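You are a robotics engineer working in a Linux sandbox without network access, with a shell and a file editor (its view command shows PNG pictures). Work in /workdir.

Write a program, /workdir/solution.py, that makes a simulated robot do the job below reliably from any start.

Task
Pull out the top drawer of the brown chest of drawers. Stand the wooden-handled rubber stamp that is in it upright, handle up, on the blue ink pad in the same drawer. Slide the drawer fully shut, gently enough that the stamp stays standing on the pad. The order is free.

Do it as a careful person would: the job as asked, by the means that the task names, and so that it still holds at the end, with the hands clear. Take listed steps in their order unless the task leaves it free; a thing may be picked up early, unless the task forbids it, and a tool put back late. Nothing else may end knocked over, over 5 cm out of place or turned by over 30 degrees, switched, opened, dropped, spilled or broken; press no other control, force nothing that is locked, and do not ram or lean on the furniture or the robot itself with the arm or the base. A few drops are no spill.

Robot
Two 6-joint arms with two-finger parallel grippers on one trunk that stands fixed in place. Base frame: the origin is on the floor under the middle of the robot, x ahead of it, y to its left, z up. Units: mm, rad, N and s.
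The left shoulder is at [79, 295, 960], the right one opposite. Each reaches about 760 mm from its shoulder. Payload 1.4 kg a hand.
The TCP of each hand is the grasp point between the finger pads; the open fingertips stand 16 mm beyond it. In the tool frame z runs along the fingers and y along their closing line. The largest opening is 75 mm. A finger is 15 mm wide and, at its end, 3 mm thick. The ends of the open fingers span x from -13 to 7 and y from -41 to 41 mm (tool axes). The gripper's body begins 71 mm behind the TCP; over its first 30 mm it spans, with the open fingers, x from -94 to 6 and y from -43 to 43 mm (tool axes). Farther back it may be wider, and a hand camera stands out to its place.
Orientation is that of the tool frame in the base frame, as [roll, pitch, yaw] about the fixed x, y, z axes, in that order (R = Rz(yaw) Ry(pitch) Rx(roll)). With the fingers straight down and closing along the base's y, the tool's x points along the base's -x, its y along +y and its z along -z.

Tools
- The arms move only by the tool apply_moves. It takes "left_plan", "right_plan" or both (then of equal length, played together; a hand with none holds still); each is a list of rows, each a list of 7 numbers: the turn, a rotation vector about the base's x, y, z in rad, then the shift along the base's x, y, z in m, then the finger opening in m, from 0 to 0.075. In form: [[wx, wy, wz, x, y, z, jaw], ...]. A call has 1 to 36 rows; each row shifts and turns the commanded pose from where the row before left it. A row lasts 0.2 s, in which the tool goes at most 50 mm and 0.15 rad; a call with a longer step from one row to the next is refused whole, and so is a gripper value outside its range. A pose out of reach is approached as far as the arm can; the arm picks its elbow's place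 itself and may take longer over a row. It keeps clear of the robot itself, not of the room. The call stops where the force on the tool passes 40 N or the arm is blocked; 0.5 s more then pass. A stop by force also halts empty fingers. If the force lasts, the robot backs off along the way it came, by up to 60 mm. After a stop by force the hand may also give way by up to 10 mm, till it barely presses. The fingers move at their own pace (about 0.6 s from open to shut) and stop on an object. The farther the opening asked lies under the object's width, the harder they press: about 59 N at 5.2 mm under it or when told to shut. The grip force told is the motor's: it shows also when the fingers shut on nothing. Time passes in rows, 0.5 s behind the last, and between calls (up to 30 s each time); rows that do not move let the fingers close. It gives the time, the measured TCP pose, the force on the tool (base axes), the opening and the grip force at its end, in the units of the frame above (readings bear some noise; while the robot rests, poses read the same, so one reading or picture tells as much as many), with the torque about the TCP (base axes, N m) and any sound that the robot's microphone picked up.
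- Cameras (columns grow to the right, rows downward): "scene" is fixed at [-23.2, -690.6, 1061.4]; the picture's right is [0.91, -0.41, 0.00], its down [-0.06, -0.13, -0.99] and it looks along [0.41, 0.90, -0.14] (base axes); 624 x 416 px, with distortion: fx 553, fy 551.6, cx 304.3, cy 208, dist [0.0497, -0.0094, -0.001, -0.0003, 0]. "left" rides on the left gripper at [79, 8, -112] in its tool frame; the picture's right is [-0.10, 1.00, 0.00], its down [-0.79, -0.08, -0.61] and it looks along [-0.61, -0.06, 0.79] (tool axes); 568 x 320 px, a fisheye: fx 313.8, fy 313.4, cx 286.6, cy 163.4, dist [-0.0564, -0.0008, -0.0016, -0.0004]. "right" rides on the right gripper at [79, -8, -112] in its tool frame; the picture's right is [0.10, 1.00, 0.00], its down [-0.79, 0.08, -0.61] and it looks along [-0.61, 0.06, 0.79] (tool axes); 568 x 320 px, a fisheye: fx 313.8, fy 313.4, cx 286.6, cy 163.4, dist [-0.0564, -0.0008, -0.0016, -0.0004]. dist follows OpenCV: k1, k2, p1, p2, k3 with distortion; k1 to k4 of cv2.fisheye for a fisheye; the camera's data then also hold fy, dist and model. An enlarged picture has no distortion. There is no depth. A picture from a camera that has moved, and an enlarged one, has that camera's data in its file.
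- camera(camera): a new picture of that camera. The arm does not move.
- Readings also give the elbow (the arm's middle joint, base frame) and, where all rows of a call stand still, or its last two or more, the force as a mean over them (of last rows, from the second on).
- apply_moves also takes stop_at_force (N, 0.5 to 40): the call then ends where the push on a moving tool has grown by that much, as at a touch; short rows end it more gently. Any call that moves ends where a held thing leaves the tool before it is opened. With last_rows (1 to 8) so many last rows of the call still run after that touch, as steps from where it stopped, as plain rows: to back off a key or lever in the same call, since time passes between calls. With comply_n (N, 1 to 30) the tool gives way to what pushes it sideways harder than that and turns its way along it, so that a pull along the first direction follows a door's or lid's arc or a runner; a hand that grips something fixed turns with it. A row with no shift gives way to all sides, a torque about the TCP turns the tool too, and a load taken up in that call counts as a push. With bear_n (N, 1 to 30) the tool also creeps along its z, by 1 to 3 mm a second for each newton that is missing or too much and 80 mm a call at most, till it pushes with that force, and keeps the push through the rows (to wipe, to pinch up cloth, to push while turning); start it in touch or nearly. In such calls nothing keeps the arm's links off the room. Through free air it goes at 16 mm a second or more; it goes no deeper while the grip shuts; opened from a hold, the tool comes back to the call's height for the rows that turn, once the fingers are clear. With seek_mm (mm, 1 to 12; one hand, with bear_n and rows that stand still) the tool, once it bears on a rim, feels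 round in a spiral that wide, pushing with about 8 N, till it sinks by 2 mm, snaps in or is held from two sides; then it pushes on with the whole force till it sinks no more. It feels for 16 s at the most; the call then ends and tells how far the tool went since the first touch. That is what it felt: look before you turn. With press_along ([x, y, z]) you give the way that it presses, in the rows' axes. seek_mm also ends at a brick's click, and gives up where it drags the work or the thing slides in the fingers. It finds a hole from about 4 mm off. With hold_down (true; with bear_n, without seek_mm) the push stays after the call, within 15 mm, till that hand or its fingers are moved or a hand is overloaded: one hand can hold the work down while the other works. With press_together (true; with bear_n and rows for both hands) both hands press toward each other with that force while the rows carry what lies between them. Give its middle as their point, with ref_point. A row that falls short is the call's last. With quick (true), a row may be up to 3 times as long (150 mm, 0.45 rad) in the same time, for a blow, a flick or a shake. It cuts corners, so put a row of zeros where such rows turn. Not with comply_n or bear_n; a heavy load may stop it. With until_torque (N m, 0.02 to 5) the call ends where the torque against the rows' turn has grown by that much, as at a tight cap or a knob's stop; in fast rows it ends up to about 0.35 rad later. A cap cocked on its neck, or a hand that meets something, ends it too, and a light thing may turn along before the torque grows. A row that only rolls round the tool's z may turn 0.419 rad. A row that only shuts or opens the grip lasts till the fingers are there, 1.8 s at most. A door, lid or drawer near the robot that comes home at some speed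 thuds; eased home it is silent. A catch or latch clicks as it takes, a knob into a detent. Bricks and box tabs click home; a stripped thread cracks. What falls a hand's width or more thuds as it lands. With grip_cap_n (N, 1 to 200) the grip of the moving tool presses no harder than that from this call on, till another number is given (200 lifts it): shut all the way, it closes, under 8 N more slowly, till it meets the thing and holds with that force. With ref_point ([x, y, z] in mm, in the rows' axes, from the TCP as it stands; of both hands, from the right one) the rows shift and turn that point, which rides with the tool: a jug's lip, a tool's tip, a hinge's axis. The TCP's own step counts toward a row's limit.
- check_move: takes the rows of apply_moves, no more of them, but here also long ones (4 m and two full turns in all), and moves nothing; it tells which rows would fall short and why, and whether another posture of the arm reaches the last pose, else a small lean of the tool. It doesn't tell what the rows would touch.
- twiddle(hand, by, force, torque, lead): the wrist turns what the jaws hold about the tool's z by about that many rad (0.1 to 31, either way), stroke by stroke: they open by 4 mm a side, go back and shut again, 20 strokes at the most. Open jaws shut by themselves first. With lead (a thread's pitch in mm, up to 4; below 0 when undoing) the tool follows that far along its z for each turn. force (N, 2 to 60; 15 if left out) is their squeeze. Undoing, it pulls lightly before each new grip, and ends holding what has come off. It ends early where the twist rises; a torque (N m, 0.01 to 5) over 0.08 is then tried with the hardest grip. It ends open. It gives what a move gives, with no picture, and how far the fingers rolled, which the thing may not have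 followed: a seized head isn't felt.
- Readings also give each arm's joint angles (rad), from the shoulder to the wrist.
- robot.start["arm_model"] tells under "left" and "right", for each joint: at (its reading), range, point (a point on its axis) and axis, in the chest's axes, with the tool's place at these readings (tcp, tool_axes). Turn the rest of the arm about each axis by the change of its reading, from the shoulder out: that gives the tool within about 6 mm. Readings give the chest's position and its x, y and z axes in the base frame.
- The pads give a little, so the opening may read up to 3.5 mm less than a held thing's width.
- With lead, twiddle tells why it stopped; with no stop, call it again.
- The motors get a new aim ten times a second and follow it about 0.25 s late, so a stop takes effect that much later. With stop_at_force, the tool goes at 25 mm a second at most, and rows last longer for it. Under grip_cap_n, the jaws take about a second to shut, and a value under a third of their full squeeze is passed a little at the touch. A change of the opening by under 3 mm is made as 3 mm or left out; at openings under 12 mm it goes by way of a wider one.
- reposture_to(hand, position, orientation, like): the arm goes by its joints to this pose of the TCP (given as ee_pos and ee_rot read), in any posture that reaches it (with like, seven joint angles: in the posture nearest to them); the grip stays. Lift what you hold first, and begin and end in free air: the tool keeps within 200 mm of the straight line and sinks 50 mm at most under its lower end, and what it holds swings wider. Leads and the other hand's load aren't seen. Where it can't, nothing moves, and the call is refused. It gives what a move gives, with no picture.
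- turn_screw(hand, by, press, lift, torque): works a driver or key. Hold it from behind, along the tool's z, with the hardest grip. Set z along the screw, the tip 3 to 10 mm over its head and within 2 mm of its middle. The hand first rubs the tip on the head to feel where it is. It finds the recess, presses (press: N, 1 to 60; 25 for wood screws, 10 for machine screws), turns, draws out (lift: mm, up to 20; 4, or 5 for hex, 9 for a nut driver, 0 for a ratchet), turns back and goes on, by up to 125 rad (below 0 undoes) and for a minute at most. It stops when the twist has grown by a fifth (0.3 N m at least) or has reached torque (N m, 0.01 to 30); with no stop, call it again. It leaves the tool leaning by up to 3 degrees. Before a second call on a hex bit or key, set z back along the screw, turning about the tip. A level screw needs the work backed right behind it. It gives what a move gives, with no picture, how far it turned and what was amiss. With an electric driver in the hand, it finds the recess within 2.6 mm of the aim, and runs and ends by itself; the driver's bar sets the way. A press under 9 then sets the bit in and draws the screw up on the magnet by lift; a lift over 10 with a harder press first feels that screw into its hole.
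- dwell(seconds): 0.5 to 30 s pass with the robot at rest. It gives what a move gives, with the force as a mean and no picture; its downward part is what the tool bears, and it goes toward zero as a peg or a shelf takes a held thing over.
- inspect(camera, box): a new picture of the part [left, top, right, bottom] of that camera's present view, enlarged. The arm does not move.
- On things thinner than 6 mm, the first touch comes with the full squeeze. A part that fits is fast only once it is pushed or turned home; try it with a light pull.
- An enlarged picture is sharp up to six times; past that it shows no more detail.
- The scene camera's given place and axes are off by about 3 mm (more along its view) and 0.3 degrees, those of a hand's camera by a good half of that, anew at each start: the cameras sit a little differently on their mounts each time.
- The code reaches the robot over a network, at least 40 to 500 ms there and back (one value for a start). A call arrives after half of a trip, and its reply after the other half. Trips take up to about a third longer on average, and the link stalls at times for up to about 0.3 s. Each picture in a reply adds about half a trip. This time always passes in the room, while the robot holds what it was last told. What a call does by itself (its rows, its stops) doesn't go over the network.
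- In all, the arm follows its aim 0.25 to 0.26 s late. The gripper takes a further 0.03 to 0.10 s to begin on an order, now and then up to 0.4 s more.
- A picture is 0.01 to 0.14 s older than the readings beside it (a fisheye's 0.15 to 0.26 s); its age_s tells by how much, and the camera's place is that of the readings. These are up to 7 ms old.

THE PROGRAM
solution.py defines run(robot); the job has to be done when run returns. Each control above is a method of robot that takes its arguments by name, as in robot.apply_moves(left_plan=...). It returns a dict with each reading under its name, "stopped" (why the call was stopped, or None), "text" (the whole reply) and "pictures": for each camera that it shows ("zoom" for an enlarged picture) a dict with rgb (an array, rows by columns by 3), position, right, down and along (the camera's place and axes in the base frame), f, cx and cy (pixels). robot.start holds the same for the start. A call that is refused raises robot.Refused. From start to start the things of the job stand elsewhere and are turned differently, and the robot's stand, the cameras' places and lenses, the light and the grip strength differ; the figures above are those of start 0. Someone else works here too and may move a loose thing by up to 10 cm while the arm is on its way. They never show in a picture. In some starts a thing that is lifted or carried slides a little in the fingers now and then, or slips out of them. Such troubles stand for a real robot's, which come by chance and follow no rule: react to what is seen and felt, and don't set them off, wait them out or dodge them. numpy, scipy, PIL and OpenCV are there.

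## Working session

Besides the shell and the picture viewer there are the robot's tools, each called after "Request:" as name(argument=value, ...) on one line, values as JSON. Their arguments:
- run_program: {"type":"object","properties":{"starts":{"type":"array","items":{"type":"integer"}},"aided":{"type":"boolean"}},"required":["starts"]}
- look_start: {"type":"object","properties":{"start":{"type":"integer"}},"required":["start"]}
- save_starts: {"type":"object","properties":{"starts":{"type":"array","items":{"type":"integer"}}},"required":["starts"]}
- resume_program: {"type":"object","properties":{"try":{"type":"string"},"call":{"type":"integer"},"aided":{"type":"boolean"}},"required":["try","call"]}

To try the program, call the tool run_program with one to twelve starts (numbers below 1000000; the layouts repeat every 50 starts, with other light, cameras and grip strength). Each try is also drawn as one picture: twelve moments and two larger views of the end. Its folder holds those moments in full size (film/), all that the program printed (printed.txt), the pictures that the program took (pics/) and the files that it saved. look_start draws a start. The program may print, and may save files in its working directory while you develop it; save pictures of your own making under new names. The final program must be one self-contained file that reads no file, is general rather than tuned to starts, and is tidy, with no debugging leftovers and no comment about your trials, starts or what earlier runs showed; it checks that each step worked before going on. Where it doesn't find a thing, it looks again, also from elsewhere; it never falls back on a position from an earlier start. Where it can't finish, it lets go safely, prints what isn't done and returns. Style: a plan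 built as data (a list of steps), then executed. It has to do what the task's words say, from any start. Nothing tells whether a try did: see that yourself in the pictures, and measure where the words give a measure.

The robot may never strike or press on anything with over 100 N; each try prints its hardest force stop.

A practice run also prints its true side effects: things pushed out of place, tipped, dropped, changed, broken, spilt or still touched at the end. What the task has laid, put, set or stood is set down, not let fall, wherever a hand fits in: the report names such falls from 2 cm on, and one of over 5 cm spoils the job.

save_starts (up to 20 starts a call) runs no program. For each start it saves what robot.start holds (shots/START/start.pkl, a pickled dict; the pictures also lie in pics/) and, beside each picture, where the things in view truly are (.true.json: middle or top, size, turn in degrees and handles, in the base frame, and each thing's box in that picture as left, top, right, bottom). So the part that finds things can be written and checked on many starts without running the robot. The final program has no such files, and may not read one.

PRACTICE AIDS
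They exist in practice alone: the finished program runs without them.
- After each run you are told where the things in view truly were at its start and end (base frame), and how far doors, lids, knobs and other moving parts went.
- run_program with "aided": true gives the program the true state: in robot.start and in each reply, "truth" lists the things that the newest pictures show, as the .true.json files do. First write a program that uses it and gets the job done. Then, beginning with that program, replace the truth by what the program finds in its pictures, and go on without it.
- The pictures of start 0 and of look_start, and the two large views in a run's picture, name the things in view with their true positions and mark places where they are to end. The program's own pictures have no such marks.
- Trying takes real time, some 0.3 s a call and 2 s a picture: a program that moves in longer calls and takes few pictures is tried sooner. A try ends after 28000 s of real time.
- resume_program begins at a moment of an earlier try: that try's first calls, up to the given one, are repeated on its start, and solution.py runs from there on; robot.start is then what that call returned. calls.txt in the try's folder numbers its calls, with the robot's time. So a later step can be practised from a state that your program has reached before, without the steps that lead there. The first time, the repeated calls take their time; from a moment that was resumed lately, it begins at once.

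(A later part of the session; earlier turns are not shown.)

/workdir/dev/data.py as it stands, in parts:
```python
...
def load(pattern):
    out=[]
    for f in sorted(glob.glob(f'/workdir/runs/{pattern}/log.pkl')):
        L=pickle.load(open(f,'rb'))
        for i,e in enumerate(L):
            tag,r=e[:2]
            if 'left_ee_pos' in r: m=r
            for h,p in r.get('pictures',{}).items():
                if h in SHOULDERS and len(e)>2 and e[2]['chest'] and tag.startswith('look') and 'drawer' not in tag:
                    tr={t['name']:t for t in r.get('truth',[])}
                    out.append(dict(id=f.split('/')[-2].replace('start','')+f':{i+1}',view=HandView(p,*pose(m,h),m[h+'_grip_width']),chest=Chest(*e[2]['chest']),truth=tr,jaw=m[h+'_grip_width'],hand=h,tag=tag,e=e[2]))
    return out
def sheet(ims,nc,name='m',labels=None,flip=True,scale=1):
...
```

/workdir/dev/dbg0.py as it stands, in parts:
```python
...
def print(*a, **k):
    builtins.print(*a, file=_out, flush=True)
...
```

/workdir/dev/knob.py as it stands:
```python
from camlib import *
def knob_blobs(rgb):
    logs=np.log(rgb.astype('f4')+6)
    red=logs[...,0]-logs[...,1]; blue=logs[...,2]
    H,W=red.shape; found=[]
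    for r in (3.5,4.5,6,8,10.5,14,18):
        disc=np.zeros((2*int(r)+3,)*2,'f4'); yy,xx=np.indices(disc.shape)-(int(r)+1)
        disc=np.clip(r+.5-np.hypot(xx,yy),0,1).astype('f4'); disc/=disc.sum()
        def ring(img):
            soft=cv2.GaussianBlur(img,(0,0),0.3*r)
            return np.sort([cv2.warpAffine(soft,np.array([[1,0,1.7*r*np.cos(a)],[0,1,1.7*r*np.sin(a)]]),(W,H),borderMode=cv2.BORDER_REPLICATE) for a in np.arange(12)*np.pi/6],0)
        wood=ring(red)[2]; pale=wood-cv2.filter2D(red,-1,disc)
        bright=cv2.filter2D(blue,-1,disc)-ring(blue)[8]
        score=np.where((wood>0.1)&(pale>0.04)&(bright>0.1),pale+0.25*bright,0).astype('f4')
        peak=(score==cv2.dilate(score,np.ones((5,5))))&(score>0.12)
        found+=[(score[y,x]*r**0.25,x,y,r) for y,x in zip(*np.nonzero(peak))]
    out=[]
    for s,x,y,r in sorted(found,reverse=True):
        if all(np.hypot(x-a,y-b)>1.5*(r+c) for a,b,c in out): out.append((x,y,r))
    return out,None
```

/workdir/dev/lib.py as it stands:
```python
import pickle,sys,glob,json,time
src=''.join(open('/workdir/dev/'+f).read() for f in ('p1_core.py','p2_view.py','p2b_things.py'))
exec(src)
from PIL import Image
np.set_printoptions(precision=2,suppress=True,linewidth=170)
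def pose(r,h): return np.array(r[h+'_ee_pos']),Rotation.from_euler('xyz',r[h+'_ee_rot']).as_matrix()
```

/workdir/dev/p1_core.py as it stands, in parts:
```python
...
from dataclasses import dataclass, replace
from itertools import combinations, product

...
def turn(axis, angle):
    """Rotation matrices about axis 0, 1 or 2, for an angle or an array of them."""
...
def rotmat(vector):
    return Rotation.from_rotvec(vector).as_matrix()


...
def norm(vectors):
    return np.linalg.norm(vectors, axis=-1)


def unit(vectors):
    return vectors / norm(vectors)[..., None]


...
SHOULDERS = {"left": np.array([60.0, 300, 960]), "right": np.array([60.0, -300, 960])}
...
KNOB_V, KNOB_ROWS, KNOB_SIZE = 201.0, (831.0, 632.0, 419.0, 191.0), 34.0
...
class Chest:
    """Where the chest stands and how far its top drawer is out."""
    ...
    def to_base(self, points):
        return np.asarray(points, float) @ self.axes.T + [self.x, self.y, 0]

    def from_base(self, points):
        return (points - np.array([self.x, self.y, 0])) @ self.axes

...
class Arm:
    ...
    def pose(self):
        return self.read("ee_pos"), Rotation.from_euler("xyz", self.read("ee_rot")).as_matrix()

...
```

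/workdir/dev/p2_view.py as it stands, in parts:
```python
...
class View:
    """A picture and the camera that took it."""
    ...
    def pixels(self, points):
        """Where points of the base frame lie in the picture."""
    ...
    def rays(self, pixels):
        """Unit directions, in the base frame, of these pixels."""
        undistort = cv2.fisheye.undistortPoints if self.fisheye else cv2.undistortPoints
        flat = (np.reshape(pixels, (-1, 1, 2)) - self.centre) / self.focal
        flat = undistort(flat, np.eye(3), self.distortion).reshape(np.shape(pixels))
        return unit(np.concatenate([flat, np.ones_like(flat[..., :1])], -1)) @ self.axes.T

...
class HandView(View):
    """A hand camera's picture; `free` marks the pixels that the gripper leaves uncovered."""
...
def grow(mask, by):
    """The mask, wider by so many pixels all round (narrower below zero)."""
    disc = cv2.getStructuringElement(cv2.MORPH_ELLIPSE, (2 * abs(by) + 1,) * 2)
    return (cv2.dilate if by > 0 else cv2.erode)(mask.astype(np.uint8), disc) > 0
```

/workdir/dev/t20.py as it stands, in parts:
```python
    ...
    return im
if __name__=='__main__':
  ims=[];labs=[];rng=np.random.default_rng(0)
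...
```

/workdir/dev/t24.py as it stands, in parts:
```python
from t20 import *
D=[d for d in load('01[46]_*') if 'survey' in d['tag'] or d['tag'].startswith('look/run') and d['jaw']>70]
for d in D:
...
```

```bash
cd /workdir/dev && cat t5.py t6.py t7.py t8.py; ls ../shots/0 ../shots/0/pics; cat ../shots/0/pics/000_left.json
```

```text
from knob import *
import pickle
ims=[]
for i in [1,4,5,9,17,22]:
    s=pickle.load(open(f'../shots/{i}/start.pkl','rb'))
    for c in ['left','right','scene']:
        rgb=s['pictures'][c]['rgb']; B,m=knob_blobs(rgb); im=rgb.copy()
        for x,y,r in B: cv2.circle(im,(int(x*16),int(y*16)),int(r*16),(0,255,0),1,cv2.LINE_AA,4)
        if c=='scene': im=im[96:,28:596]
        ims.append(im)
cv2.imwrite('../pics/m.png',np.vstack([np.hstack(ims[i:i+3]) for i in range(0,len(ims),3)])[...,::-1])
from knob import *
from base import *
from scipy.optimize import least_squares
import pickle,glob,json
def chest(truth):
    t=[x for x in truth if x['name']=='top chest drawer'][0]
    H=np.array(t['handles']); v=H[0]-H[1]; v/=np.linalg.norm(v); u=np.array([v[1],-v[0],0]); O=H.mean(0)+t['now']*u; O[2]=0
    return O,np.array([u,v,[0,0,1]]).T
items=[]
for i in range(30):
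    s=pickle.load(open(f'../shots/{i}/start.pkl','rb'))
    O,R=chest([x for c in ['scene','left','right'] for x in json.load(open(f'../shots/{i}/pics/000_{c}.true.json'))['things']])
    for c in ['left','right','scene']: items.append((i,c,'start',s['pictures'][c],s,O,R))
for f in sorted(glob.glob('../runs/00[78]*/log.pkl')):
    L=pickle.load(open(f,'rb')); O,R=chest(L[0][1]['truth']); i=int(f.split('start')[1].split('/')[0]); last=None
    for tag,r in L:
        if 'left_ee_pos' in r: last=r
        if tag=='survey' and r.get('pictures'):
            for c in r['pictures']: items.append((i,c,tag,r['pictures'][c],last,O,R))
data=[(i,c,tag,Cam(p),s,O,R,np.array(knob_blobs(p['rgb'])[0]).reshape(-1,3)) for i,c,tag,p,s,O,R in items]
pickle.dump(data,open('knobdata.pkl','wb'))
from knob import *
from base import *
from scipy.optimize import least_squares
data=pickle.load(open('knobdata.pkl','rb'))
Z=np.array([831,636,441,246.])
def model(Z,O,R): return np.array([[0,v,z] for z in Z for v in(201,-201)])@R.T+O
ms=[]
for i,c,tag,cam,s,O,R,B in data:
    if len(B)<3 or c=='scene': continue
    d=cam.ray(B[:,:2].astype(float)); e=model(Z,O,R)-cam.t; e/=np.linalg.norm(e,axis=1)[:,None]
    best=[]
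    for a in range(len(d)):
        for b in range(8):
            if d[a]@e[b]<np.cos(.15): continue
            Q=Rot.from_rotvec(np.cross(d[a],e[b]))
            for it in range(2):
                A=np.arccos(np.clip(Q.apply(d)@e.T,-1,1)); m=[(k,A[k].argmin()) for k in range(len(d)) if A[k].min()<(.06,.03)[it]]
                if len(m)>1: Q=Rot.align_vectors(e[[x[1] for x in m]],d[[x[0] for x in m]])[0]
            if len(m)>len(best): best=m
    if len(best)>=4: ms.append((i,c,tag,cam,s,O,R,d[[x[0] for x in best]],[x[1] for x in best],len(B)))
def fit(Z,m):
    i,c,tag,cam,s,O,R,d,k,n=m
    def f(x):
        e=model(Z,O,R)[k]-cam.t-x[3:]; e/=np.linalg.norm(e,axis=1)[:,None]
        return np.r_[(Rot.from_rotvec(x[:3]).apply(d)-e).ravel()/0.003,x[3:]/10]
    return least_squares(f,np.zeros(6),x_scale=[.01]*3+[5]*3)
r=least_squares(lambda z:np.concatenate([fit(np.r_[831,z],m).fun for m in ms]),Z[1:],diff_step=1e-3,max_nfev=6); Z=np.r_[831,r.x]; print(Z)
rows=[]
for m in sorted(ms,key=lambda m:(m[0],m[1])):
    i,c,tag,cam,s,O,R,d,k,n=m; r=fit(Z,m); x=r.x
    p=np.array(s[c+'_ee_pos']); Q=Rot.from_rotvec(x[:3]); dt=cam.t+x[3:]+Q.apply(p-cam.t)-p
    rows.append((i,c,tag,x,dt,s[c+'_joint angles']))
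    if i<12: print(i,c,tag,len(k),n,'rot',np.degrees(x[:3]).round(1),'cam',x[3:].round(0),'tcp',dt.round(0),'rms',np.sqrt(np.mean(r.fun**2)).round(2))
for c in('left','right'):
  for tag in('start','survey'):
    X=np.array([np.r_[np.degrees(r[3][:3]),r[3][3:],r[4]] for r in rows if r[1]==c and r[2]==tag]); print(c,tag,len(X),X.mean(0).round(1),X.std(0).round(1))
from base import *
import re,glob
X=[];Y=[]
for f in sorted(glob.glob('../runs/00[789]*/log.pkl')):
    L=pickle.load(open(f,'rb')); K={h:Kin(L[0][1],h) for h in('left','right')}
    byclock={r['clock']:r for t,r in L if 'left_ee_pos' in r}
    for line in open(f.replace('log.pkl','out.txt')):
        m=re.match(r'(\w*) (left|right) t ([\d.]+) cmd \[(.*?)\] err \[(.*?)\] rot \[(.*?)\].*stop None \[\]',line)
        if not m or not m[1].startswith('pull'): continue
        h=m[2]; r=byclock[float(m[3])]; p=np.array(m[4].split(),float); M=Rot.from_euler('xyz',r[h+'_ee_rot']).as_matrix()
        R=Rot.from_rotvec(-np.radians(np.array(m[6].split(),float))).as_matrix()@M
        qc,_=K[h].ik(p,R); q=np.array(r[h+'_joint angles'])[[0,1,3,4,5,6]]
        J=[]
        for j in range(6):
            a,A=K[h].fk(q); b,B=K[h].fk(q+1e-5*np.eye(6)[j]); J.append(np.r_[(b-a)/1e-2,Rot.from_matrix(B@A.T).as_rotvec()/1e-5])
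        X.append(q-qc); Y.append(np.array(J)@np.r_[r[h+'_force'],r[h+'_torque']])
X=np.array(X);Y=np.array(Y)
for j in range(6):
    k=X[:,j]@Y[:,j]/(X[:,j]@X[:,j]); print(j,k,np.std(Y[:,j]-k*X[:,j]),np.std(Y[:,j]))
../shots/0:
pics
start.pkl

../shots/0/pics:
000_left.json
000_left.png
000_left.true.json
000_right.json
000_right.png
000_right.true.json
000_scene.json
000_scene.png
000_scene.true.json
{"position": [245.1, 233.6, 1060.2], "right": [0.0968, 0.9952, 0.0113], "down": [0.787, -0.0835, 0.6113], "along": [0.6093, -0.0503, -0.7914], "f": 313.8, "cx": 286.6, "cy": 163.4, "fy": 313.4, "dist": [-0.0564, -0.0008, -0.0016, -0.0004], "model": "fisheye", "age_s": 0.189}
```

```bash
cd /workdir/dev && python t5.py && echo ok
```

```text
ok
```

View /workdir/pics/m.png

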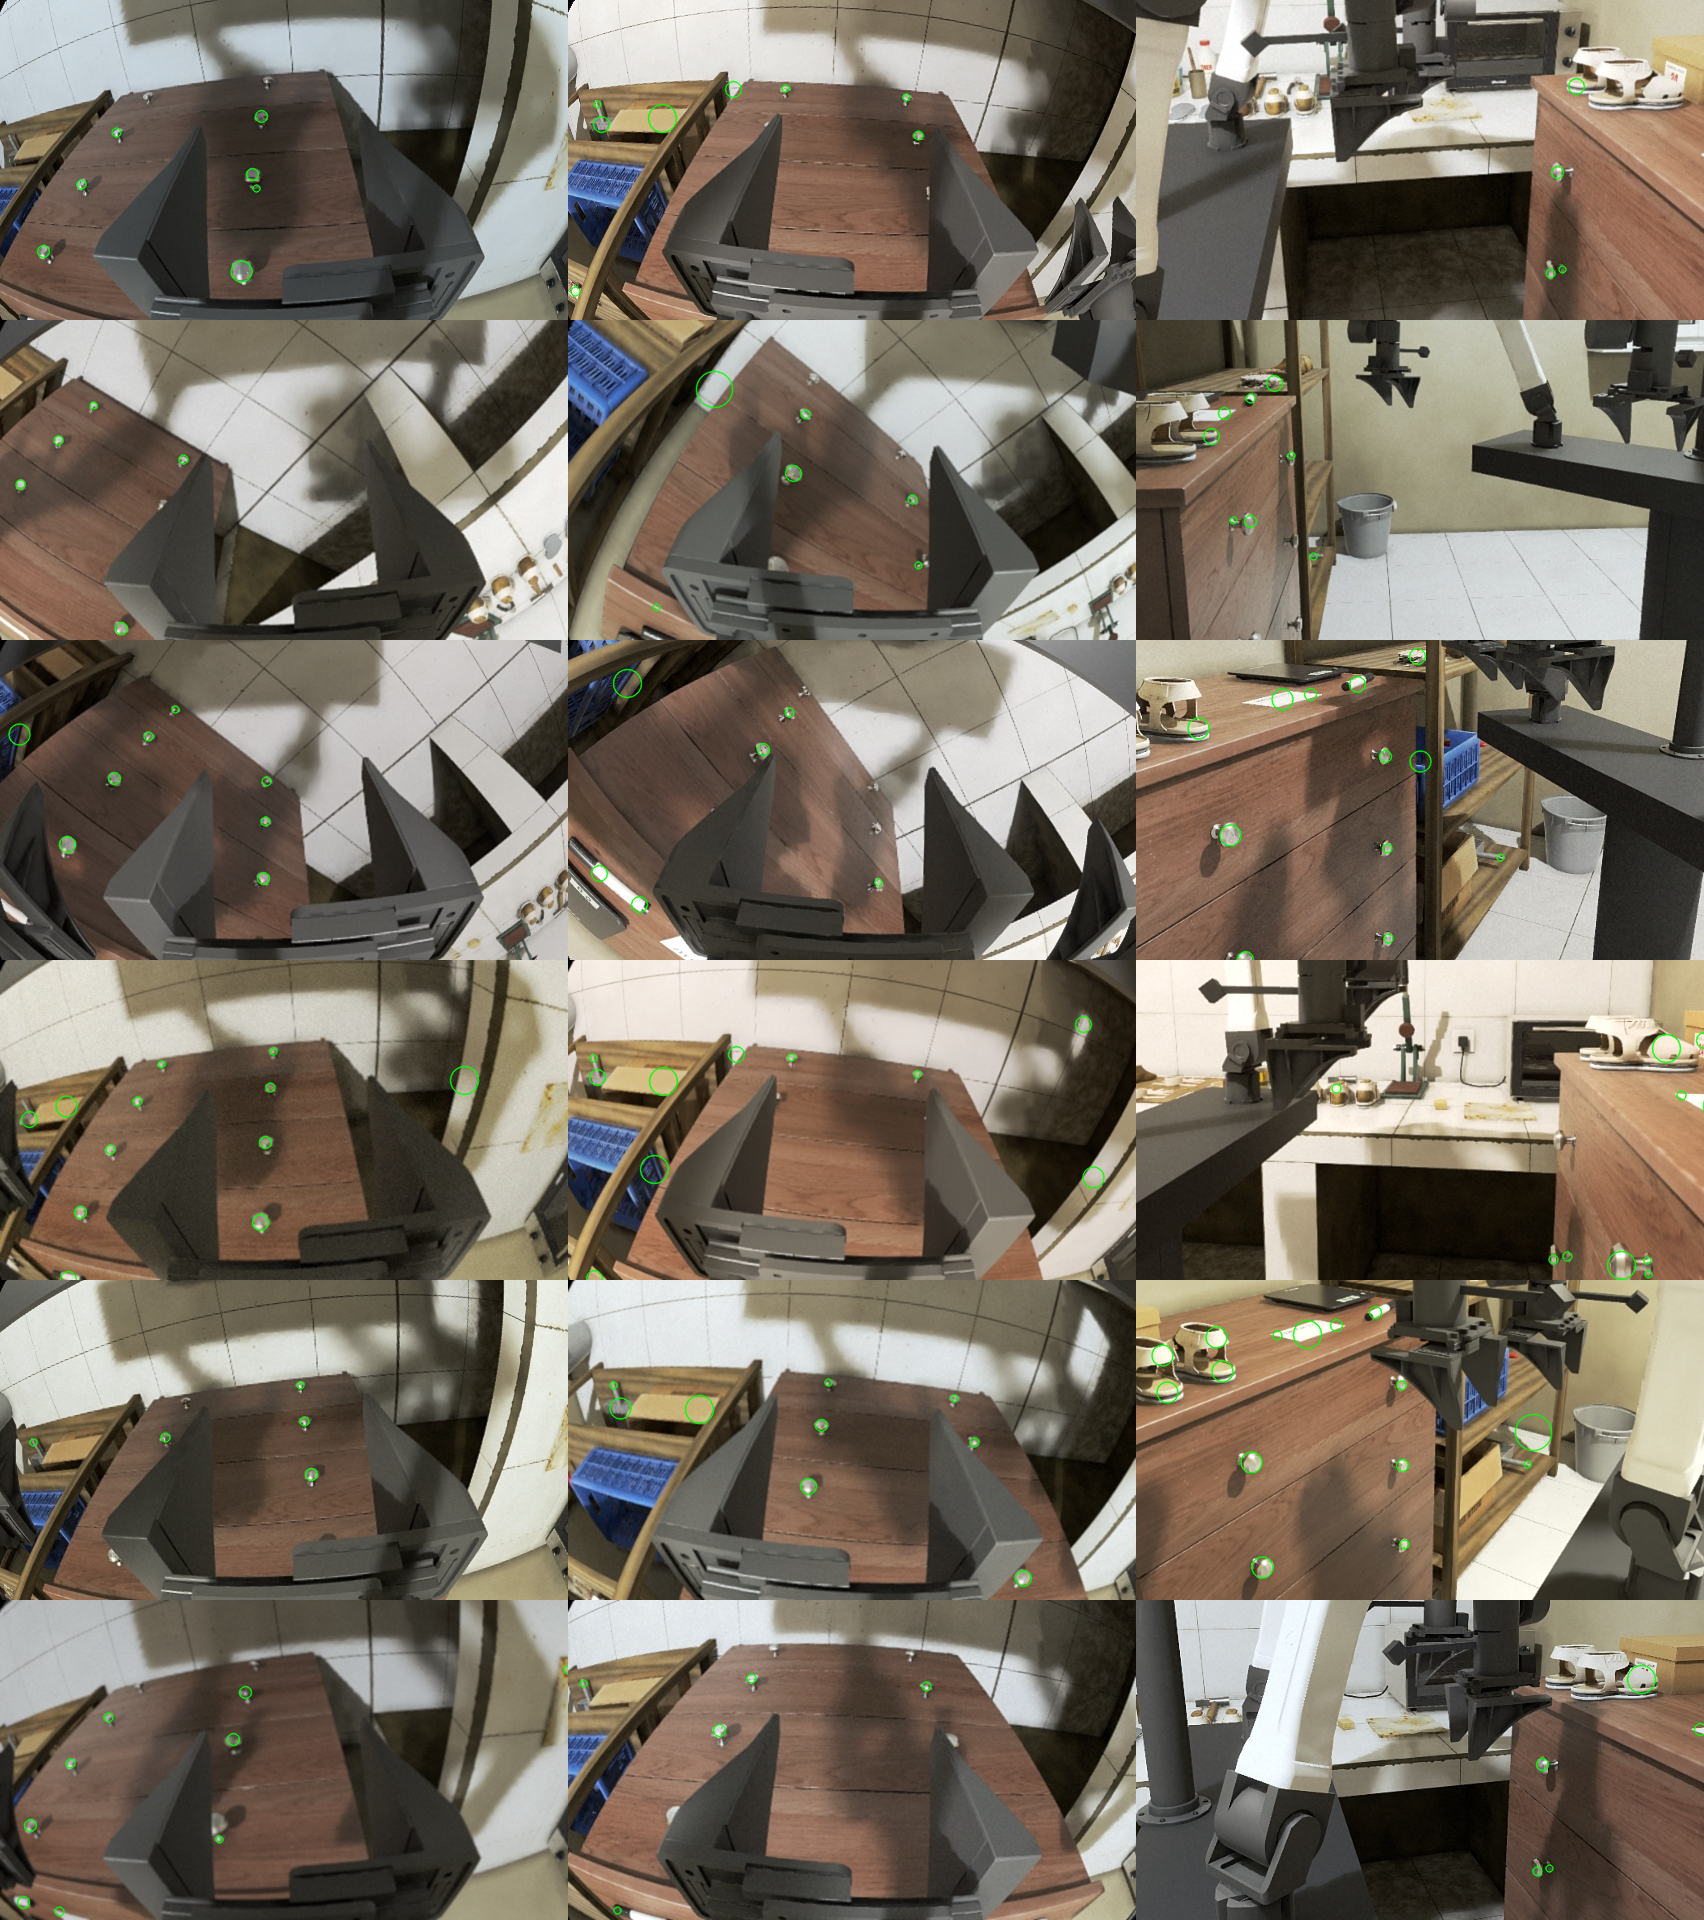

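```bash
cd /workdir/dev && cat > t25.py <<'E'
from data import *
def knob_views(pattern):
    out=[]
    for f in sorted(glob.glob(f'/workdir/runs/{pattern}/log.pkl')):
        L=pickle.load(open(f,'rb'))
        for i,e in enumerate(L):
            tag,r=e[:2]
            if 'left_ee_pos' in r: m=r
            for h,p in r.get('pictures',{}).items():
                if h in SHOULDERS and len(e)>2 and tag.startswith('look/take_drawer'):
                    out.append(dict(id=f.split('/')[-2].replace('start','')+f':{i+1}',view=HandView(p,*pose(m,h),m[h+'_grip_width']),chest=Chest(*e[2]['chest']),hand=h))
    return out
if __name__=='__main__':
    D=knob_views('01[46]_*'); ims=[]
    for d in D:
        v=d['view']; c=d['chest']; im=v.rgb.copy()
        for s in (1,-1):
            k=c.to_base([-c.out,s*KNOB_V,831]); p=v.pixels(k); cv2.circle(im,tuple(np.rint(p).astype(int)),int(17*314/norm(k-v.place)),(0,255,0),1)
        ims.append(im[40:,124:444])
    sheet(ims,6,labels=[d['id'] for d in D])
E
python t25.py && echo ok
```

```text
ok
```

Request:
save_starts(starts=[50,51,52,53,54,55,56,57,58,59,60,61,62,63,64,65,66,67,68,69])

```text
shots/50: start.pkl, pics/000_scene.true.json, pics/000_right.true.json, pics/000_left.true.json
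shots/51: start.pkl, pics/000_scene.true.json, pics/000_right.true.json, pics/000_left.true.json
shots/52: start.pkl, pics/000_scene.true.json, pics/000_right.true.json, pics/000_left.true.json
shots/53: start.pkl, pics/000_scene.true.json, pics/000_right.true.json, pics/000_left.true.json
shots/54: start.pkl, pics/000_scene.true.json, pics/000_right.true.json, pics/000_left.true.json
shots/55: start.pkl, pics/000_scene.true.json, pics/000_right.true.json, pics/000_left.true.json
shots/56: start.pkl, pics/000_scene.true.json, pics/000_right.true.json, pics/000_left.true.json
shots/57: start.pkl, pics/000_scene.true.json, pics/000_right.true.json, pics/000_left.true.json
shots/58: start.pkl, pics/000_scene.true.json, pics/000_right.true.json, pics/000_left.true.json
shots/59: start.pkl, pics/000_scene.true.json, pics/000_right.true.json, pics/000_left.true.json
shots/60: start.pkl, pics/000_scene.true.json, pics/000_right.true.json, pics/000_left.true.json
shots/61: start.pkl, pics/000_scene.true.json, pics/000_right.true.json, pics/000_left.true.json
shots/62: start.pkl, pics/000_scene.true.json, pics/000_right.true.json, pics/000_left.true.json
shots/63: start.pkl, pics/000_scene.true.json, pics/000_right.true.json, pics/000_left.true.json
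shots/64: start.pkl, pics/000_scene.true.json, pics/000_right.true.json, pics/000_left.true.json
shots/65: start.pkl, pics/000_scene.true.json, pics/000_right.true.json, pics/000_left.true.json
shots/66: start.pkl, pics/000_scene.true.json, pics/000_right.true.json, pics/000_left.true.json
shots/67: start.pkl, pics/000_scene.true.json, pics/000_right.true.json, pics/000_left.true.json
shots/68: start.pkl, pics/000_scene.true.json, pics/000_right.true.json, pics/000_left.true.json
shots/69: start.pkl, pics/000_scene.true.json, pics/000_right.true.json, pics/000_left.true.json
```

Request:
save_starts(starts=[70,71,72,73,74,75,76,77,78,79,104,105,118,154,155,168,109,122,117,101])

```text
shots/70: start.pkl, pics/000_scene.true.json, pics/000_right.true.json, pics/000_left.true.json
shots/71: start.pkl, pics/000_scene.true.json, pics/000_right.true.json, pics/000_left.true.json
shots/72: start.pkl, pics/000_scene.true.json, pics/000_right.true.json, pics/000_left.true.json
shots/73: start.pkl, pics/000_scene.true.json, pics/000_right.true.json, pics/000_left.true.json
shots/74: start.pkl, pics/000_scene.true.json, pics/000_right.true.json, pics/000_left.true.json
shots/75: start.pkl, pics/000_scene.true.json, pics/000_right.true.json, pics/000_left.true.json
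shots/76: start.pkl, pics/000_scene.true.json, pics/000_right.true.json, pics/000_left.true.json
shots/77: start.pkl, pics/000_scene.true.json, pics/000_right.true.json, pics/000_left.true.json
shots/78: start.pkl, pics/000_scene.true.json, pics/000_right.true.json, pics/000_left.true.json
shots/79: start.pkl, pics/000_scene.true.json, pics/000_right.true.json, pics/000_left.true.json
shots/104: start.pkl, pics/000_scene.true.json, pics/000_right.true.json, pics/000_left.true.json
shots/105: start.pkl, pics/000_scene.true.json, pics/000_right.true.json, pics/000_left.true.json
shots/118: start.pkl, pics/000_scene.true.json, pics/000_right.true.json, pics/000_left.true.json
shots/154: start.pkl, pics/000_scene.true.json, pics/000_right.true.json, pics/000_left.true.json
shots/155: start.pkl, pics/000_scene.true.json, pics/000_right.true.json, pics/000_left.true.json
shots/168: start.pkl, pics/000_scene.true.json, pics/000_right.true.json, pics/000_left.true.json
shots/109: start.pkl, pics/000_scene.true.json, pics/000_right.true.json, pics/000_left.true.json
shots/122: start.pkl, pics/000_scene.true.json, pics/000_right.true.json, pics/000_left.true.json
shots/117: start.pkl, pics/000_scene.true.json, pics/000_right.true.json, pics/000_left.true.json
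shots/101: start.pkl, pics/000_scene.true.json, pics/000_right.true.json, pics/000_left.true.json
```

View /workdir/pics/m.png

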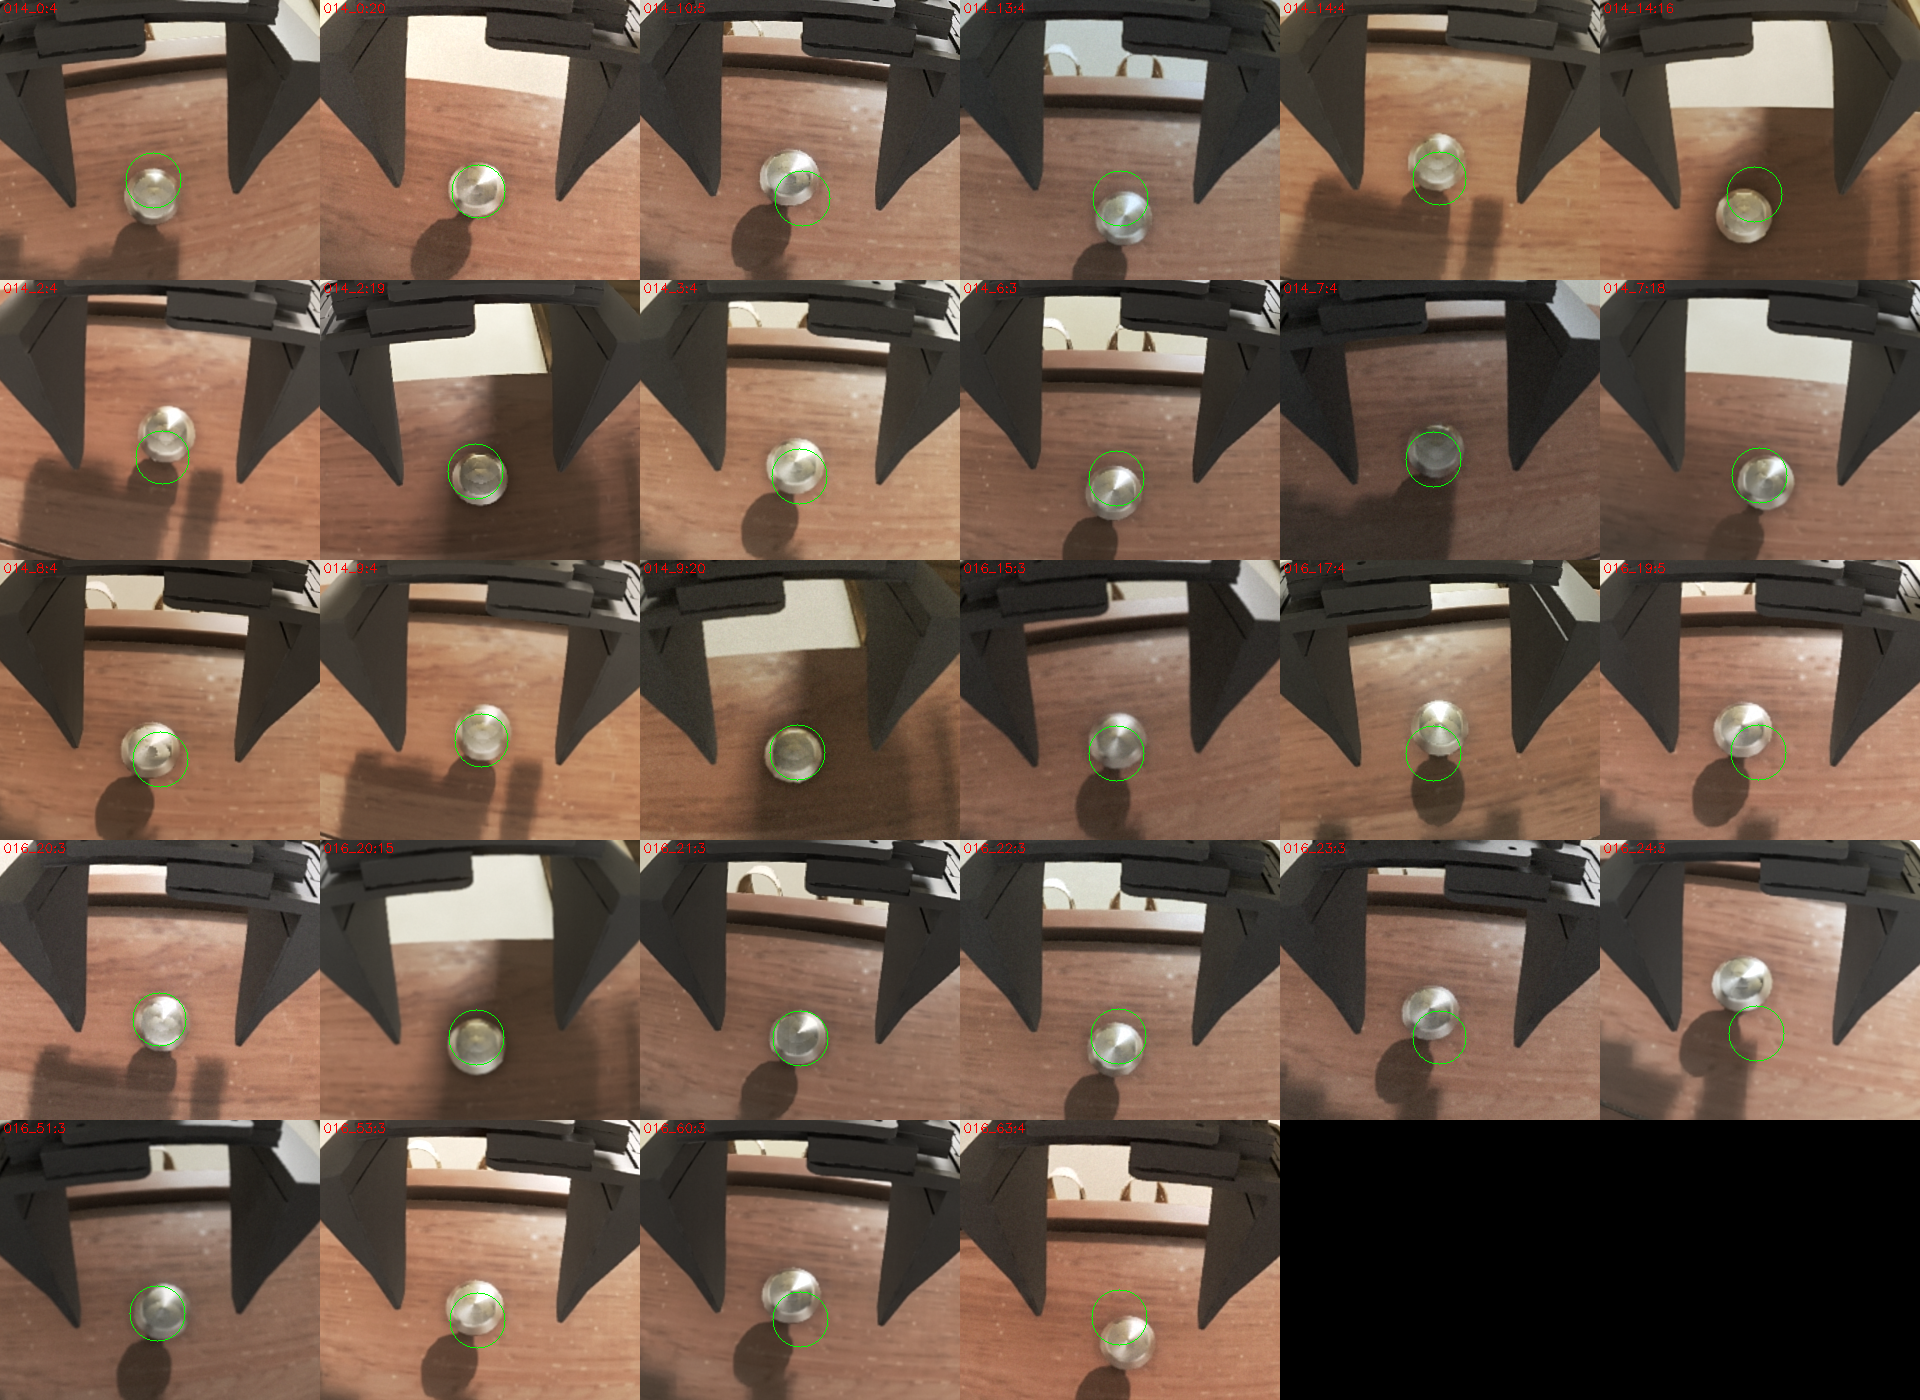

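```bash
cd /workdir/dev && cat > p2a_chest.py <<'E'


# ---------------------------------------------------------------- finding the chest by its knobs

ALL_KNOBS = np.array([(2, v, z) for z in KNOB_ROWS for v in (KNOB_V, -KNOB_V)])


def knob_spots(view, radii=3.5 * 1.3 ** np.arange(7)):
    """Column, row and radius of the pale round spots that lie on reddish wood, clearest first."""
    red, green, blue = cv2.split(np.log(view.rgb.astype(np.float32) + 6))
    peaks = []
    for radius in radii:
        shifts = np.rint(1.7 * radius * turn(2, np.arange(12) * np.pi / 6)[:, :2, 0]).astype(int)
        disc = grow(np.pad([[1]], round(radius)), round(radius)).astype(np.float32)

        def around(image, rank):
            soft = cv2.GaussianBlur(image, (0, 0), 0.3 * radius)
            return np.sort([np.roll(soft, shift, (0, 1)) for shift in shifts], 0)[rank]

        wood = around(red - green, 2)
        pale = wood - cv2.filter2D(red - green, -1, disc / disc.sum())
        bright = cv2.filter2D(blue, -1, disc / disc.sum()) - around(blue, 8)
        score = (pale + 0.25 * bright) * ((wood > 0.1) & (pale > 0.04) & (bright > 0.1))
        for row, column in np.argwhere((score > 0.12) & (score == cv2.dilate(score, np.ones((5, 5))))):
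            peaks.append((score[row, column] * radius ** 0.25, column, row, radius))
    spots = np.empty((0, 3))
    for _, *spot in sorted(peaks, reverse=True):
        if (norm(spots[:, :2] - spot[:2]) > 1.5 * (spots[:, 2] + spot[2])).all():
            spots = np.vstack([spots, spot])
    return spots[:20]


class KnobView:
    """The spots in a picture that may be knobs, and how far its camera's pose can be trusted."""

    def __init__(self, view):
        spots = np.vstack([knob_spots(view), (0, 0, 1)])
        self.place, self.rays = view.place, view.rays(spots[:, :2])
        self.distances = KNOB_SIZE / 2 * view.focal[0] / spots[:, 2]
        self.doubt = np.repeat((0.04, 8) if view.fisheye else (0.005, 3), 3)

    def guesses(self):
        """The chests that pairs of spots would belong to."""
        reaches = (np.array(KNOB_ROWS)[:, None] - self.place[2]) / self.rays[:, 2]
        fitting = (reaches > 0.5 * self.distances) & (reaches < 1.6 * self.distances)
        for left, right in permutations((self.place + reaches[..., None] * self.rays)[fitting], 2):
            x, y, _ = left - right
            if abs(np.hypot(x, y) - 2 * KNOB_V) < 50 and y > 100:
                yield Chest(*(left + right)[:2] / 2, np.arctan2(-x, y))

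    def pairs(self, chest):
        """Which knobs and spots go together, once the camera's axes are turned a little to suit."""
        lines = chest.to_base(ALL_KNOBS) - self.place
        wanted, ratios = unit(lines), norm(lines)[:, None] / self.distances
        turns = np.cross(self.rays, wanted[:, None]).reshape(-1, 3)
        turns = np.vstack([np.zeros(3), turns[norm(turns) < 3 * self.doubt[0] + 0.03]])
        turned = self.rays + np.cross(turns[:, None], self.rays)
        gaps = norm(turned[:, None] - wanted[:, None]) + ((ratios < 0.5) | (ratios > 1.6))
        merits = (1 - gaps.min(-1) / 0.05).clip(0).sum(-1) - (norm(turns) / 0.12) ** 2
        gaps = gaps[merits.argmax()]
        knobs = np.flatnonzero(gaps.min(-1) < 0.05)
        return merits.max(), knobs, gaps.argmin(-1)[knobs]

    def errors(self, chest, slip, knobs, spots):
        """Misses of the paired knobs, if the camera's pose is off by `slip` times the doubt."""
        spin, shift = np.split(slip * self.doubt, 2)
        wanted = unit(chest.to_base(ALL_KNOBS[knobs]) - self.place - shift)
        return (self.rays[spots] @ rotmat(spin).T - wanted) / 0.004


def fit_chest(views, chest):
    """Adjust a guess to all views. Gives the chest, its support in knobs, and its doubt in mm."""
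    def errors(x):
        misses = [view.errors(Chest(*x[:3]), slip, *pair[1:])
                  for view, slip, pair in zip(views, x[3:].reshape(-1, 6), pairs)]
        misses = np.vstack(misses)
        return np.r_[(misses / np.sqrt(1 + norm(misses)[:, None] ** 2 / 8)).ravel(), x[3:]]

    for _ in range(2):
        pairs = [view.pairs(chest) for view in views]
        slips = np.zeros(6 * len(views))
        for slip, view, (_, knobs, spots) in zip(slips.reshape(-1, 6), views, pairs):
            turns = np.cross(view.rays[spots], unit(chest.to_base(ALL_KNOBS[knobs]) - view.place))
            slip[:3] = turns.sum(0) / max(len(turns), 1) / view.doubt[0] * (view.doubt[0] > 0.01)
        fit = least_squares(errors, np.r_[chest.x, chest.y, chest.yaw, slips],
                            x_scale=np.r_[10, 10, 0.03, np.ones_like(slips)], max_nfev=30)
        chest = Chest(*fit.x[:3])
    spread = np.diag(np.linalg.inv(fit.jac.T @ fit.jac + 1e-9 * np.eye(len(fit.x))))[:3]
    support = sum(len(pair[1]) for pair in pairs) - fit.cost / 4
    return chest, support, np.sqrt(spread @ [1, 1, KNOB_V ** 2])


def find_chest(views):
    guesses = [chest for view in views for chest in view.guesses()]
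    guesses.sort(key=lambda chest: -sum(view.pairs(chest)[0] for view in views))
    return max((fit_chest(views, chest) for chest in guesses[:8]), key=lambda fit: fit[1],
               default=(None, 0, np.inf))
E
sed -i 's/from itertools import combinations, product/from itertools import combinations, permutations, product/' p1_core.py
sed -i "s/('p1_core.py','p2_view.py','p2b_things.py')/('p1_core.py','p2_view.py','p2a_chest.py','p2b_things.py')/" lib.py
cat > t26.py <<'E'
from data import *
import os
def true_chest(truth):
    H = np.array([t for t in truth if t['name'] == 'top chest drawer'][0]['handles']); v = H[0] - H[1]
    return Chest(*H.mean(0)[:2], np.arctan2(-v[0], v[1]))
E=[]
for i in sorted(map(int,os.listdir('../shots'))):
    s=pickle.load(open(f'../shots/{i}/start.pkl','rb')); t=time.time()
    T=true_chest([x for c in ['scene','left','right'] for x in json.load(open(f'../shots/{i}/pics/000_{c}.true.json'))['things']])
    V=[KnobView(View(s['pictures'][c])) for c in ('scene','left','right')]; t1=time.time()-t
    c,sup,doubt=find_chest(V)
    e=np.r_[T.from_base(np.array([c.x,c.y,0]))[:2],np.degrees(c.yaw-T.yaw)]; E.append(e)
    print(i,np.round([T.x,T.y,np.degrees(T.yaw)]),'err',e.round(1),f'sup {sup:.1f} doubt {doubt:.1f}',[len(v.pairs(c)[1]) for v in V],[len(v.pairs(T)[1]) for v in V],f'{t1:.1f} {time.time()-t:.1f}')
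E=np.array(E); print(np.median(E,0),np.percentile(abs(E),[50,90,100],axis=0))
E
python t26.py
```

```text
0 [585.   0.  -0.] err [5.2 6.8 2. ] sup 10.4 doubt 12.8 [3, 6, 3] [3, 5, 3] 1.2 1.7
1 [635. -50.  -0.] err [ 1.7 -1.   0.6] sup 10.2 doubt 13.2 [2, 6, 3] [2, 6, 3] 1.2 1.7
2 [635.   0.  -0.] err [ 3.3 -0.6 -0.6] sup 9.4 doubt 9.2 [3, 7, 2] [3, 7, 2] 1.2 1.8
3 [585. -50.  -0.] err [-2.9  0.4 -0.1] sup 5.6 doubt 23.6 [0, 5, 1] [0, 5, 1] 1.2 1.6
4 [ 590. -590.  -45.] err [-1.2 13.8  1.4] sup 7.6 doubt 12.3 [1, 5, 3] [1, 5, 3] 1.2 1.7
5 [590. -96. -45.] err [  0.6 -12.7  -1.4] sup 11.4 doubt 10.8 [4, 7, 2] [4, 7, 2] 1.1 1.6
6 [ 585. -100.   -0.] err [ 0.4 -0.3  0.8] sup 10.1 doubt 11.2 [3, 6, 2] [3, 6, 2] 1.1 1.6
7 [585.   0.  -0.] err [-7.7 -6.  -1.7] sup 7.0 doubt 18.0 [0, 4, 4] [0, 4, 4] 1.1 1.7
8 [535. -50.  -0.] err [-4.3 -2.3 -0.4] sup 11.2 doubt 9.3 [5, 6, 2] [5, 6, 2] 1.1 1.6
9 [635.   0.  -0.] err [-5.2 -8.1 -1.1] sup 8.6 doubt 19.6 [0, 7, 2] [0, 7, 2] 1.1 1.6
10 [ 585. -100.   -0.] err [ 2.8 10.7 -1. ] sup 8.5 doubt 10.1 [2, 6, 2] [2, 6, 2] 1.2 2.0
11 [585. -50.  -0.] err [-3.5 -0.4 -0.4] sup 10.2 doubt 9.0 [3, 6, 2] [3, 6, 2] 1.1 1.7
12 [635.   0.  -0.] err [-0.4  2.  -0.2] sup 10.5 doubt 16.9 [0, 7, 4] [0, 7, 4] 1.1 1.4
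13 [ 535. -100.   -0.] err [ 0.9 -0.3  1.3] sup 10.3 doubt 9.2 [3, 5, 3] [3, 5, 3] 1.0 1.4
14 [535.   0.  -0.] err [-1.6  3.9 -0.3] sup 12.3 doubt 8.6 [4, 7, 4] [4, 7, 4] 1.0 1.6
15 [635. -50.  -0.] err [ 4.2 14.   3.5] sup 9.1 doubt 12.7 [1, 6, 3] [2, 6, 3] 1.1 1.5
16 [535.   0.  -0.] err [ 1.7 -3.6 -0.2] sup 10.5 doubt 9.9 [5, 3, 3] [5, 3, 3] 1.0 1.4
17 [635. 100.  -0.] err [-3.1 -6.5 -1.6] sup 14.1 doubt 9.0 [5, 4, 6] [5, 4, 6] 1.0 1.4
18 [590. -96. -45.] err [-5.8  7.3  1.1] sup 7.5 doubt 14.0 [1, 4, 3] [1, 4, 3] 1.0 1.4
19 [ 585. -100.   -0.] err [-5.   7.9 -0. ] sup 5.7 doubt 23.0 [0, 5, 1] [0, 5, 1] 1.0 1.5
20 [585.   0.  -0.] err [-2.1 -7.  -0.7] sup 12.1 doubt 9.5 [5, 6, 2] [5, 6, 2] 1.0 1.4
21 [585. -50.  -0.] err [-6.2 -7.  -0.6] sup 12.0 doubt 10.1 [3, 6, 4] [3, 6, 4] 0.9 1.4
22 [ 535. -100.   -0.] err [1.9 1.2 1.5] sup 8.3 doubt 12.7 [2, 4, 3] [2, 4, 3] 1.0 1.5
23 [ 635. -100.   -0.] err [-11.7  -7.7  -1.8] sup 5.6 doubt 23.5 [1, 6, 0] [1, 6, 0] 1.0 1.4
24 [ 535. -100.   -0.] err [ 4.4  2.9 -0.6] sup 8.7 doubt 8.5 [3, 5, 2] [3, 5, 2] 1.1 1.6
25 [535.   0.  -0.] err [-0.4 -1.5 -0.4] sup 10.0 doubt 9.0 [3, 6, 2] [3, 6, 2] 1.0 1.7
26 [635. -50.  -0.] err [7.1 5.2 0.7] sup 6.6 doubt 22.6 [0, 6, 1] [0, 6, 1] 1.1 1.5
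27 [585.   0.  -0.] err [-8.3 -7.6 -4.2] sup 7.3 doubt 13.6 [2, 5, 1] [2, 4, 2] 1.1 1.5
28 [ 585. -100.   -0.] err [-9.7  8.7 -2. ] sup 7.5 doubt 15.5 [2, 4, 2] [2, 4, 2] 1.1 1.5
29 [585. -50.  -0.] err [ 1.7  0.9 -0.5] sup 7.3 doubt 15.9 [1, 6, 2] [1, 6, 2] 1.1 1.4
50 [585.   0.  -0.] err [4.4 3.5 1. ] sup 11.6 doubt 10.3 [5, 6, 3] [5, 5, 3] 1.0 2.1
51 [635. -50.  -0.] err [-4.1 -6.8 -0.9] sup 5.6 doubt 24.9 [0, 6, 0] [0, 6, 0] 1.0 1.4
52 [635.   0.  -0.] err [-3.6  3.5 -1. ] sup 9.3 doubt 12.9 [1, 6, 3] [1, 6, 3] 1.0 1.4
53 [585. -50.  -0.] err [-3.  -2.  -0.4] sup 9.4 doubt 13.4 [2, 6, 2] [2, 6, 2] 1.0 1.4
54 [ 590. -590.  -45.] err [ 9.2 19.   0.6] sup 10.7 doubt 11.3 [4, 5, 3] [4, 5, 3] 1.0 1.5
55 [590. -96. -45.] err [  1.5 -18.9  -0.6] sup 9.5 doubt 9.9 [3, 6, 2] [3, 6, 2] 1.0 1.5
56 [ 585. -100.   -0.] err [-5.9  1.1  0.4] sup 11.4 doubt 9.8 [4, 6, 2] [4, 6, 2] 1.0 1.3
57 [585.   0.  -0.] err [ 0.9  3.6 -0.3] sup 12.0 doubt 9.6 [3, 6, 4] [3, 6, 4] 1.1 1.9
58 [535. -50.  -0.] err [-3.8  8.3  0.5] sup 10.0 doubt 9.9 [3, 6, 2] [3, 6, 2] 1.0 1.4
59 [635.   0.  -0.] err [-4.  -9.1 -1.3] sup 10.4 doubt 11.8 [2, 7, 2] [2, 7, 2] 1.0 1.4
60 [ 585. -100.   -0.] err [-0.9  4.3 -0.6] sup 10.1 doubt 9.9 [3, 6, 3] [3, 6, 3] 1.0 1.4
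61 [585. -50.  -0.] err [-6.6 -2.2 -0.7] sup 11.5 doubt 9.4 [5, 5, 2] [5, 5, 2] 0.9 1.2
62 [635.   0.  -0.] err [ 3.2  4.5 -0.4] sup 6.7 doubt 19.8 [0, 5, 2] [0, 5, 2] 0.9 1.2
63 [ 535. -100.   -0.] err [-7.1 -4.9 -0.7] sup 11.9 doubt 9.2 [4, 6, 3] [4, 6, 3] 0.9 1.3
64 [535.   0.  -0.] err [-0.9  1.8 -0.4] sup 12.1 doubt 9.4 [3, 6, 5] [3, 6, 5] 0.9 1.4
65 [635. -50.  -0.] err [0.9 8.3 1.2] sup 10.8 doubt 9.4 [3, 6, 3] [3, 6, 3] 0.9 1.2
66 [535.   0.  -0.] err [-0.9  1.8 -1. ] sup 10.4 doubt 11.2 [2, 5, 4] [2, 5, 4] 0.9 1.2
67 [635. 100.  -0.] err [-5.1 -6.2 -0.7] sup 10.9 doubt 11.0 [2, 5, 6] [2, 5, 6] 0.9 1.2
68 [590. -95. -45.] err [ 2.1 -0.8 -0.1] sup 12.4 doubt 11.0 [3, 8, 3] [3, 8, 3] 0.9 1.3
69 [ 585. -100.   -0.] err [-2.9  6.6  1. ] sup 9.4 doubt 9.6 [3, 6, 1] [3, 6, 1] 0.9 1.2
70 [585.   0.  -0.] err [-3.5 -4.5 -0.5] sup 8.8 doubt 9.5 [2, 6, 2] [2, 6, 2] 0.9 1.4
71 [585. -50.  -0.] err [ 3.  -2.6  0.2] sup 10.7 doubt 9.5 [3, 6, 3] [3, 6, 3] 0.9 1.7
72 [ 535. -100.   -0.] err [-5.2 -4.8  0.2] sup 11.7 doubt 9.6 [5, 5, 3] [5, 5, 3] 0.8 1.3
73 [ 635. -100.   -0.] err [ 0.3  0.3 -0.5] sup 8.4 doubt 13.6 [2, 6, 1] [2, 6, 1] 0.7 1.0
74 [ 535. -100.   -0.] err [ 9.5 11.3  1.6] sup 8.8 doubt 11.3 [3, 6, 1] [3, 6, 1] 0.7 1.2
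75 [535.   0.  -0.] err [-1.9 -2.  -0.3] sup 13.3 doubt 8.5 [5, 7, 3] [5, 7, 3] 0.7 1.0
76 [635. -50.  -0.] err [-2.2 -2.5 -1.3] sup 6.4 doubt 17.1 [1, 5, 2] [1, 5, 2] 0.7 1.1
77 [585.   0.  -0.] err [ 2.2  1.7 -0.3] sup 7.7 doubt 11.2 [1, 6, 2] [1, 6, 2] 0.7 1.2
78 [ 585. -100.   -0.] err [-12.1  -6.2  -1.6] sup 10.9 doubt 12.3 [2, 5, 5] [2, 5, 5] 0.8 1.1
79 [585. -50.  -0.] err [-4.1 -1.7  0.3] sup 10.1 doubt 10.0 [3, 6, 2] [3, 6, 2] 0.7 1.0
101 [635. -50.  -0.] err [-3.6 -3.1 -0.4] sup 9.8 doubt 19.1 [0, 7, 3] [0, 7, 3] 0.8 1.0
104 [ 590. -590.  -45.] err [ 0.6 27.2  3.3] sup 8.7 doubt 18.2 [0, 5, 5] [0, 5, 3] 0.8 1.2
105 [590. -95. -45.] err [-4.4 -9.5 -0.3] sup 10.8 doubt 9.8 [3, 7, 2] [3, 7, 2] 0.9 1.4
109 [635.   0.  -0.] err [-12.8  -5.4  -1.2] sup 11.0 doubt 13.4 [2, 7, 3] [2, 7, 3] 1.0 1.5
117 [635. 100.  -0.] err [-10.4  -0.9  -0.7] sup 10.1 doubt 11.3 [2, 5, 5] [2, 5, 5] 1.0 1.5
118 [590. -95. -45.] err [-6.1 -2.7 -0.3] sup 8.3 doubt 9.8 [2, 6, 2] [2, 6, 2] 0.9 1.4
122 [ 535. -100.   -0.] err [-4.9  4.3  0.3] sup 9.3 doubt 8.8 [2, 5, 3] [2, 5, 3] 0.8 1.1
154 [ 590. -590.  -45.] err [-2.3 -0.2  1.6] sup 8.7 doubt 12.5 [2, 5, 3] [2, 5, 3] 0.8 1.2
155 [590. -96. -45.] err [  3.7 -14.3  -2.1] sup 9.7 doubt 10.7 [3, 6, 3] [3, 6, 2] 0.8 1.2
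168 [590. -96. -45.] err [-0.3 10.6  0.4] sup 8.4 doubt 16.4 [0, 7, 2] [0, 7, 2] 0.8 1.2
[-2.02 -0.32 -0.36] [[ 3.52  4.42  0.65]
 [ 8.38 11.42  1.7 ]
 [12.82 27.19  4.17]]
```

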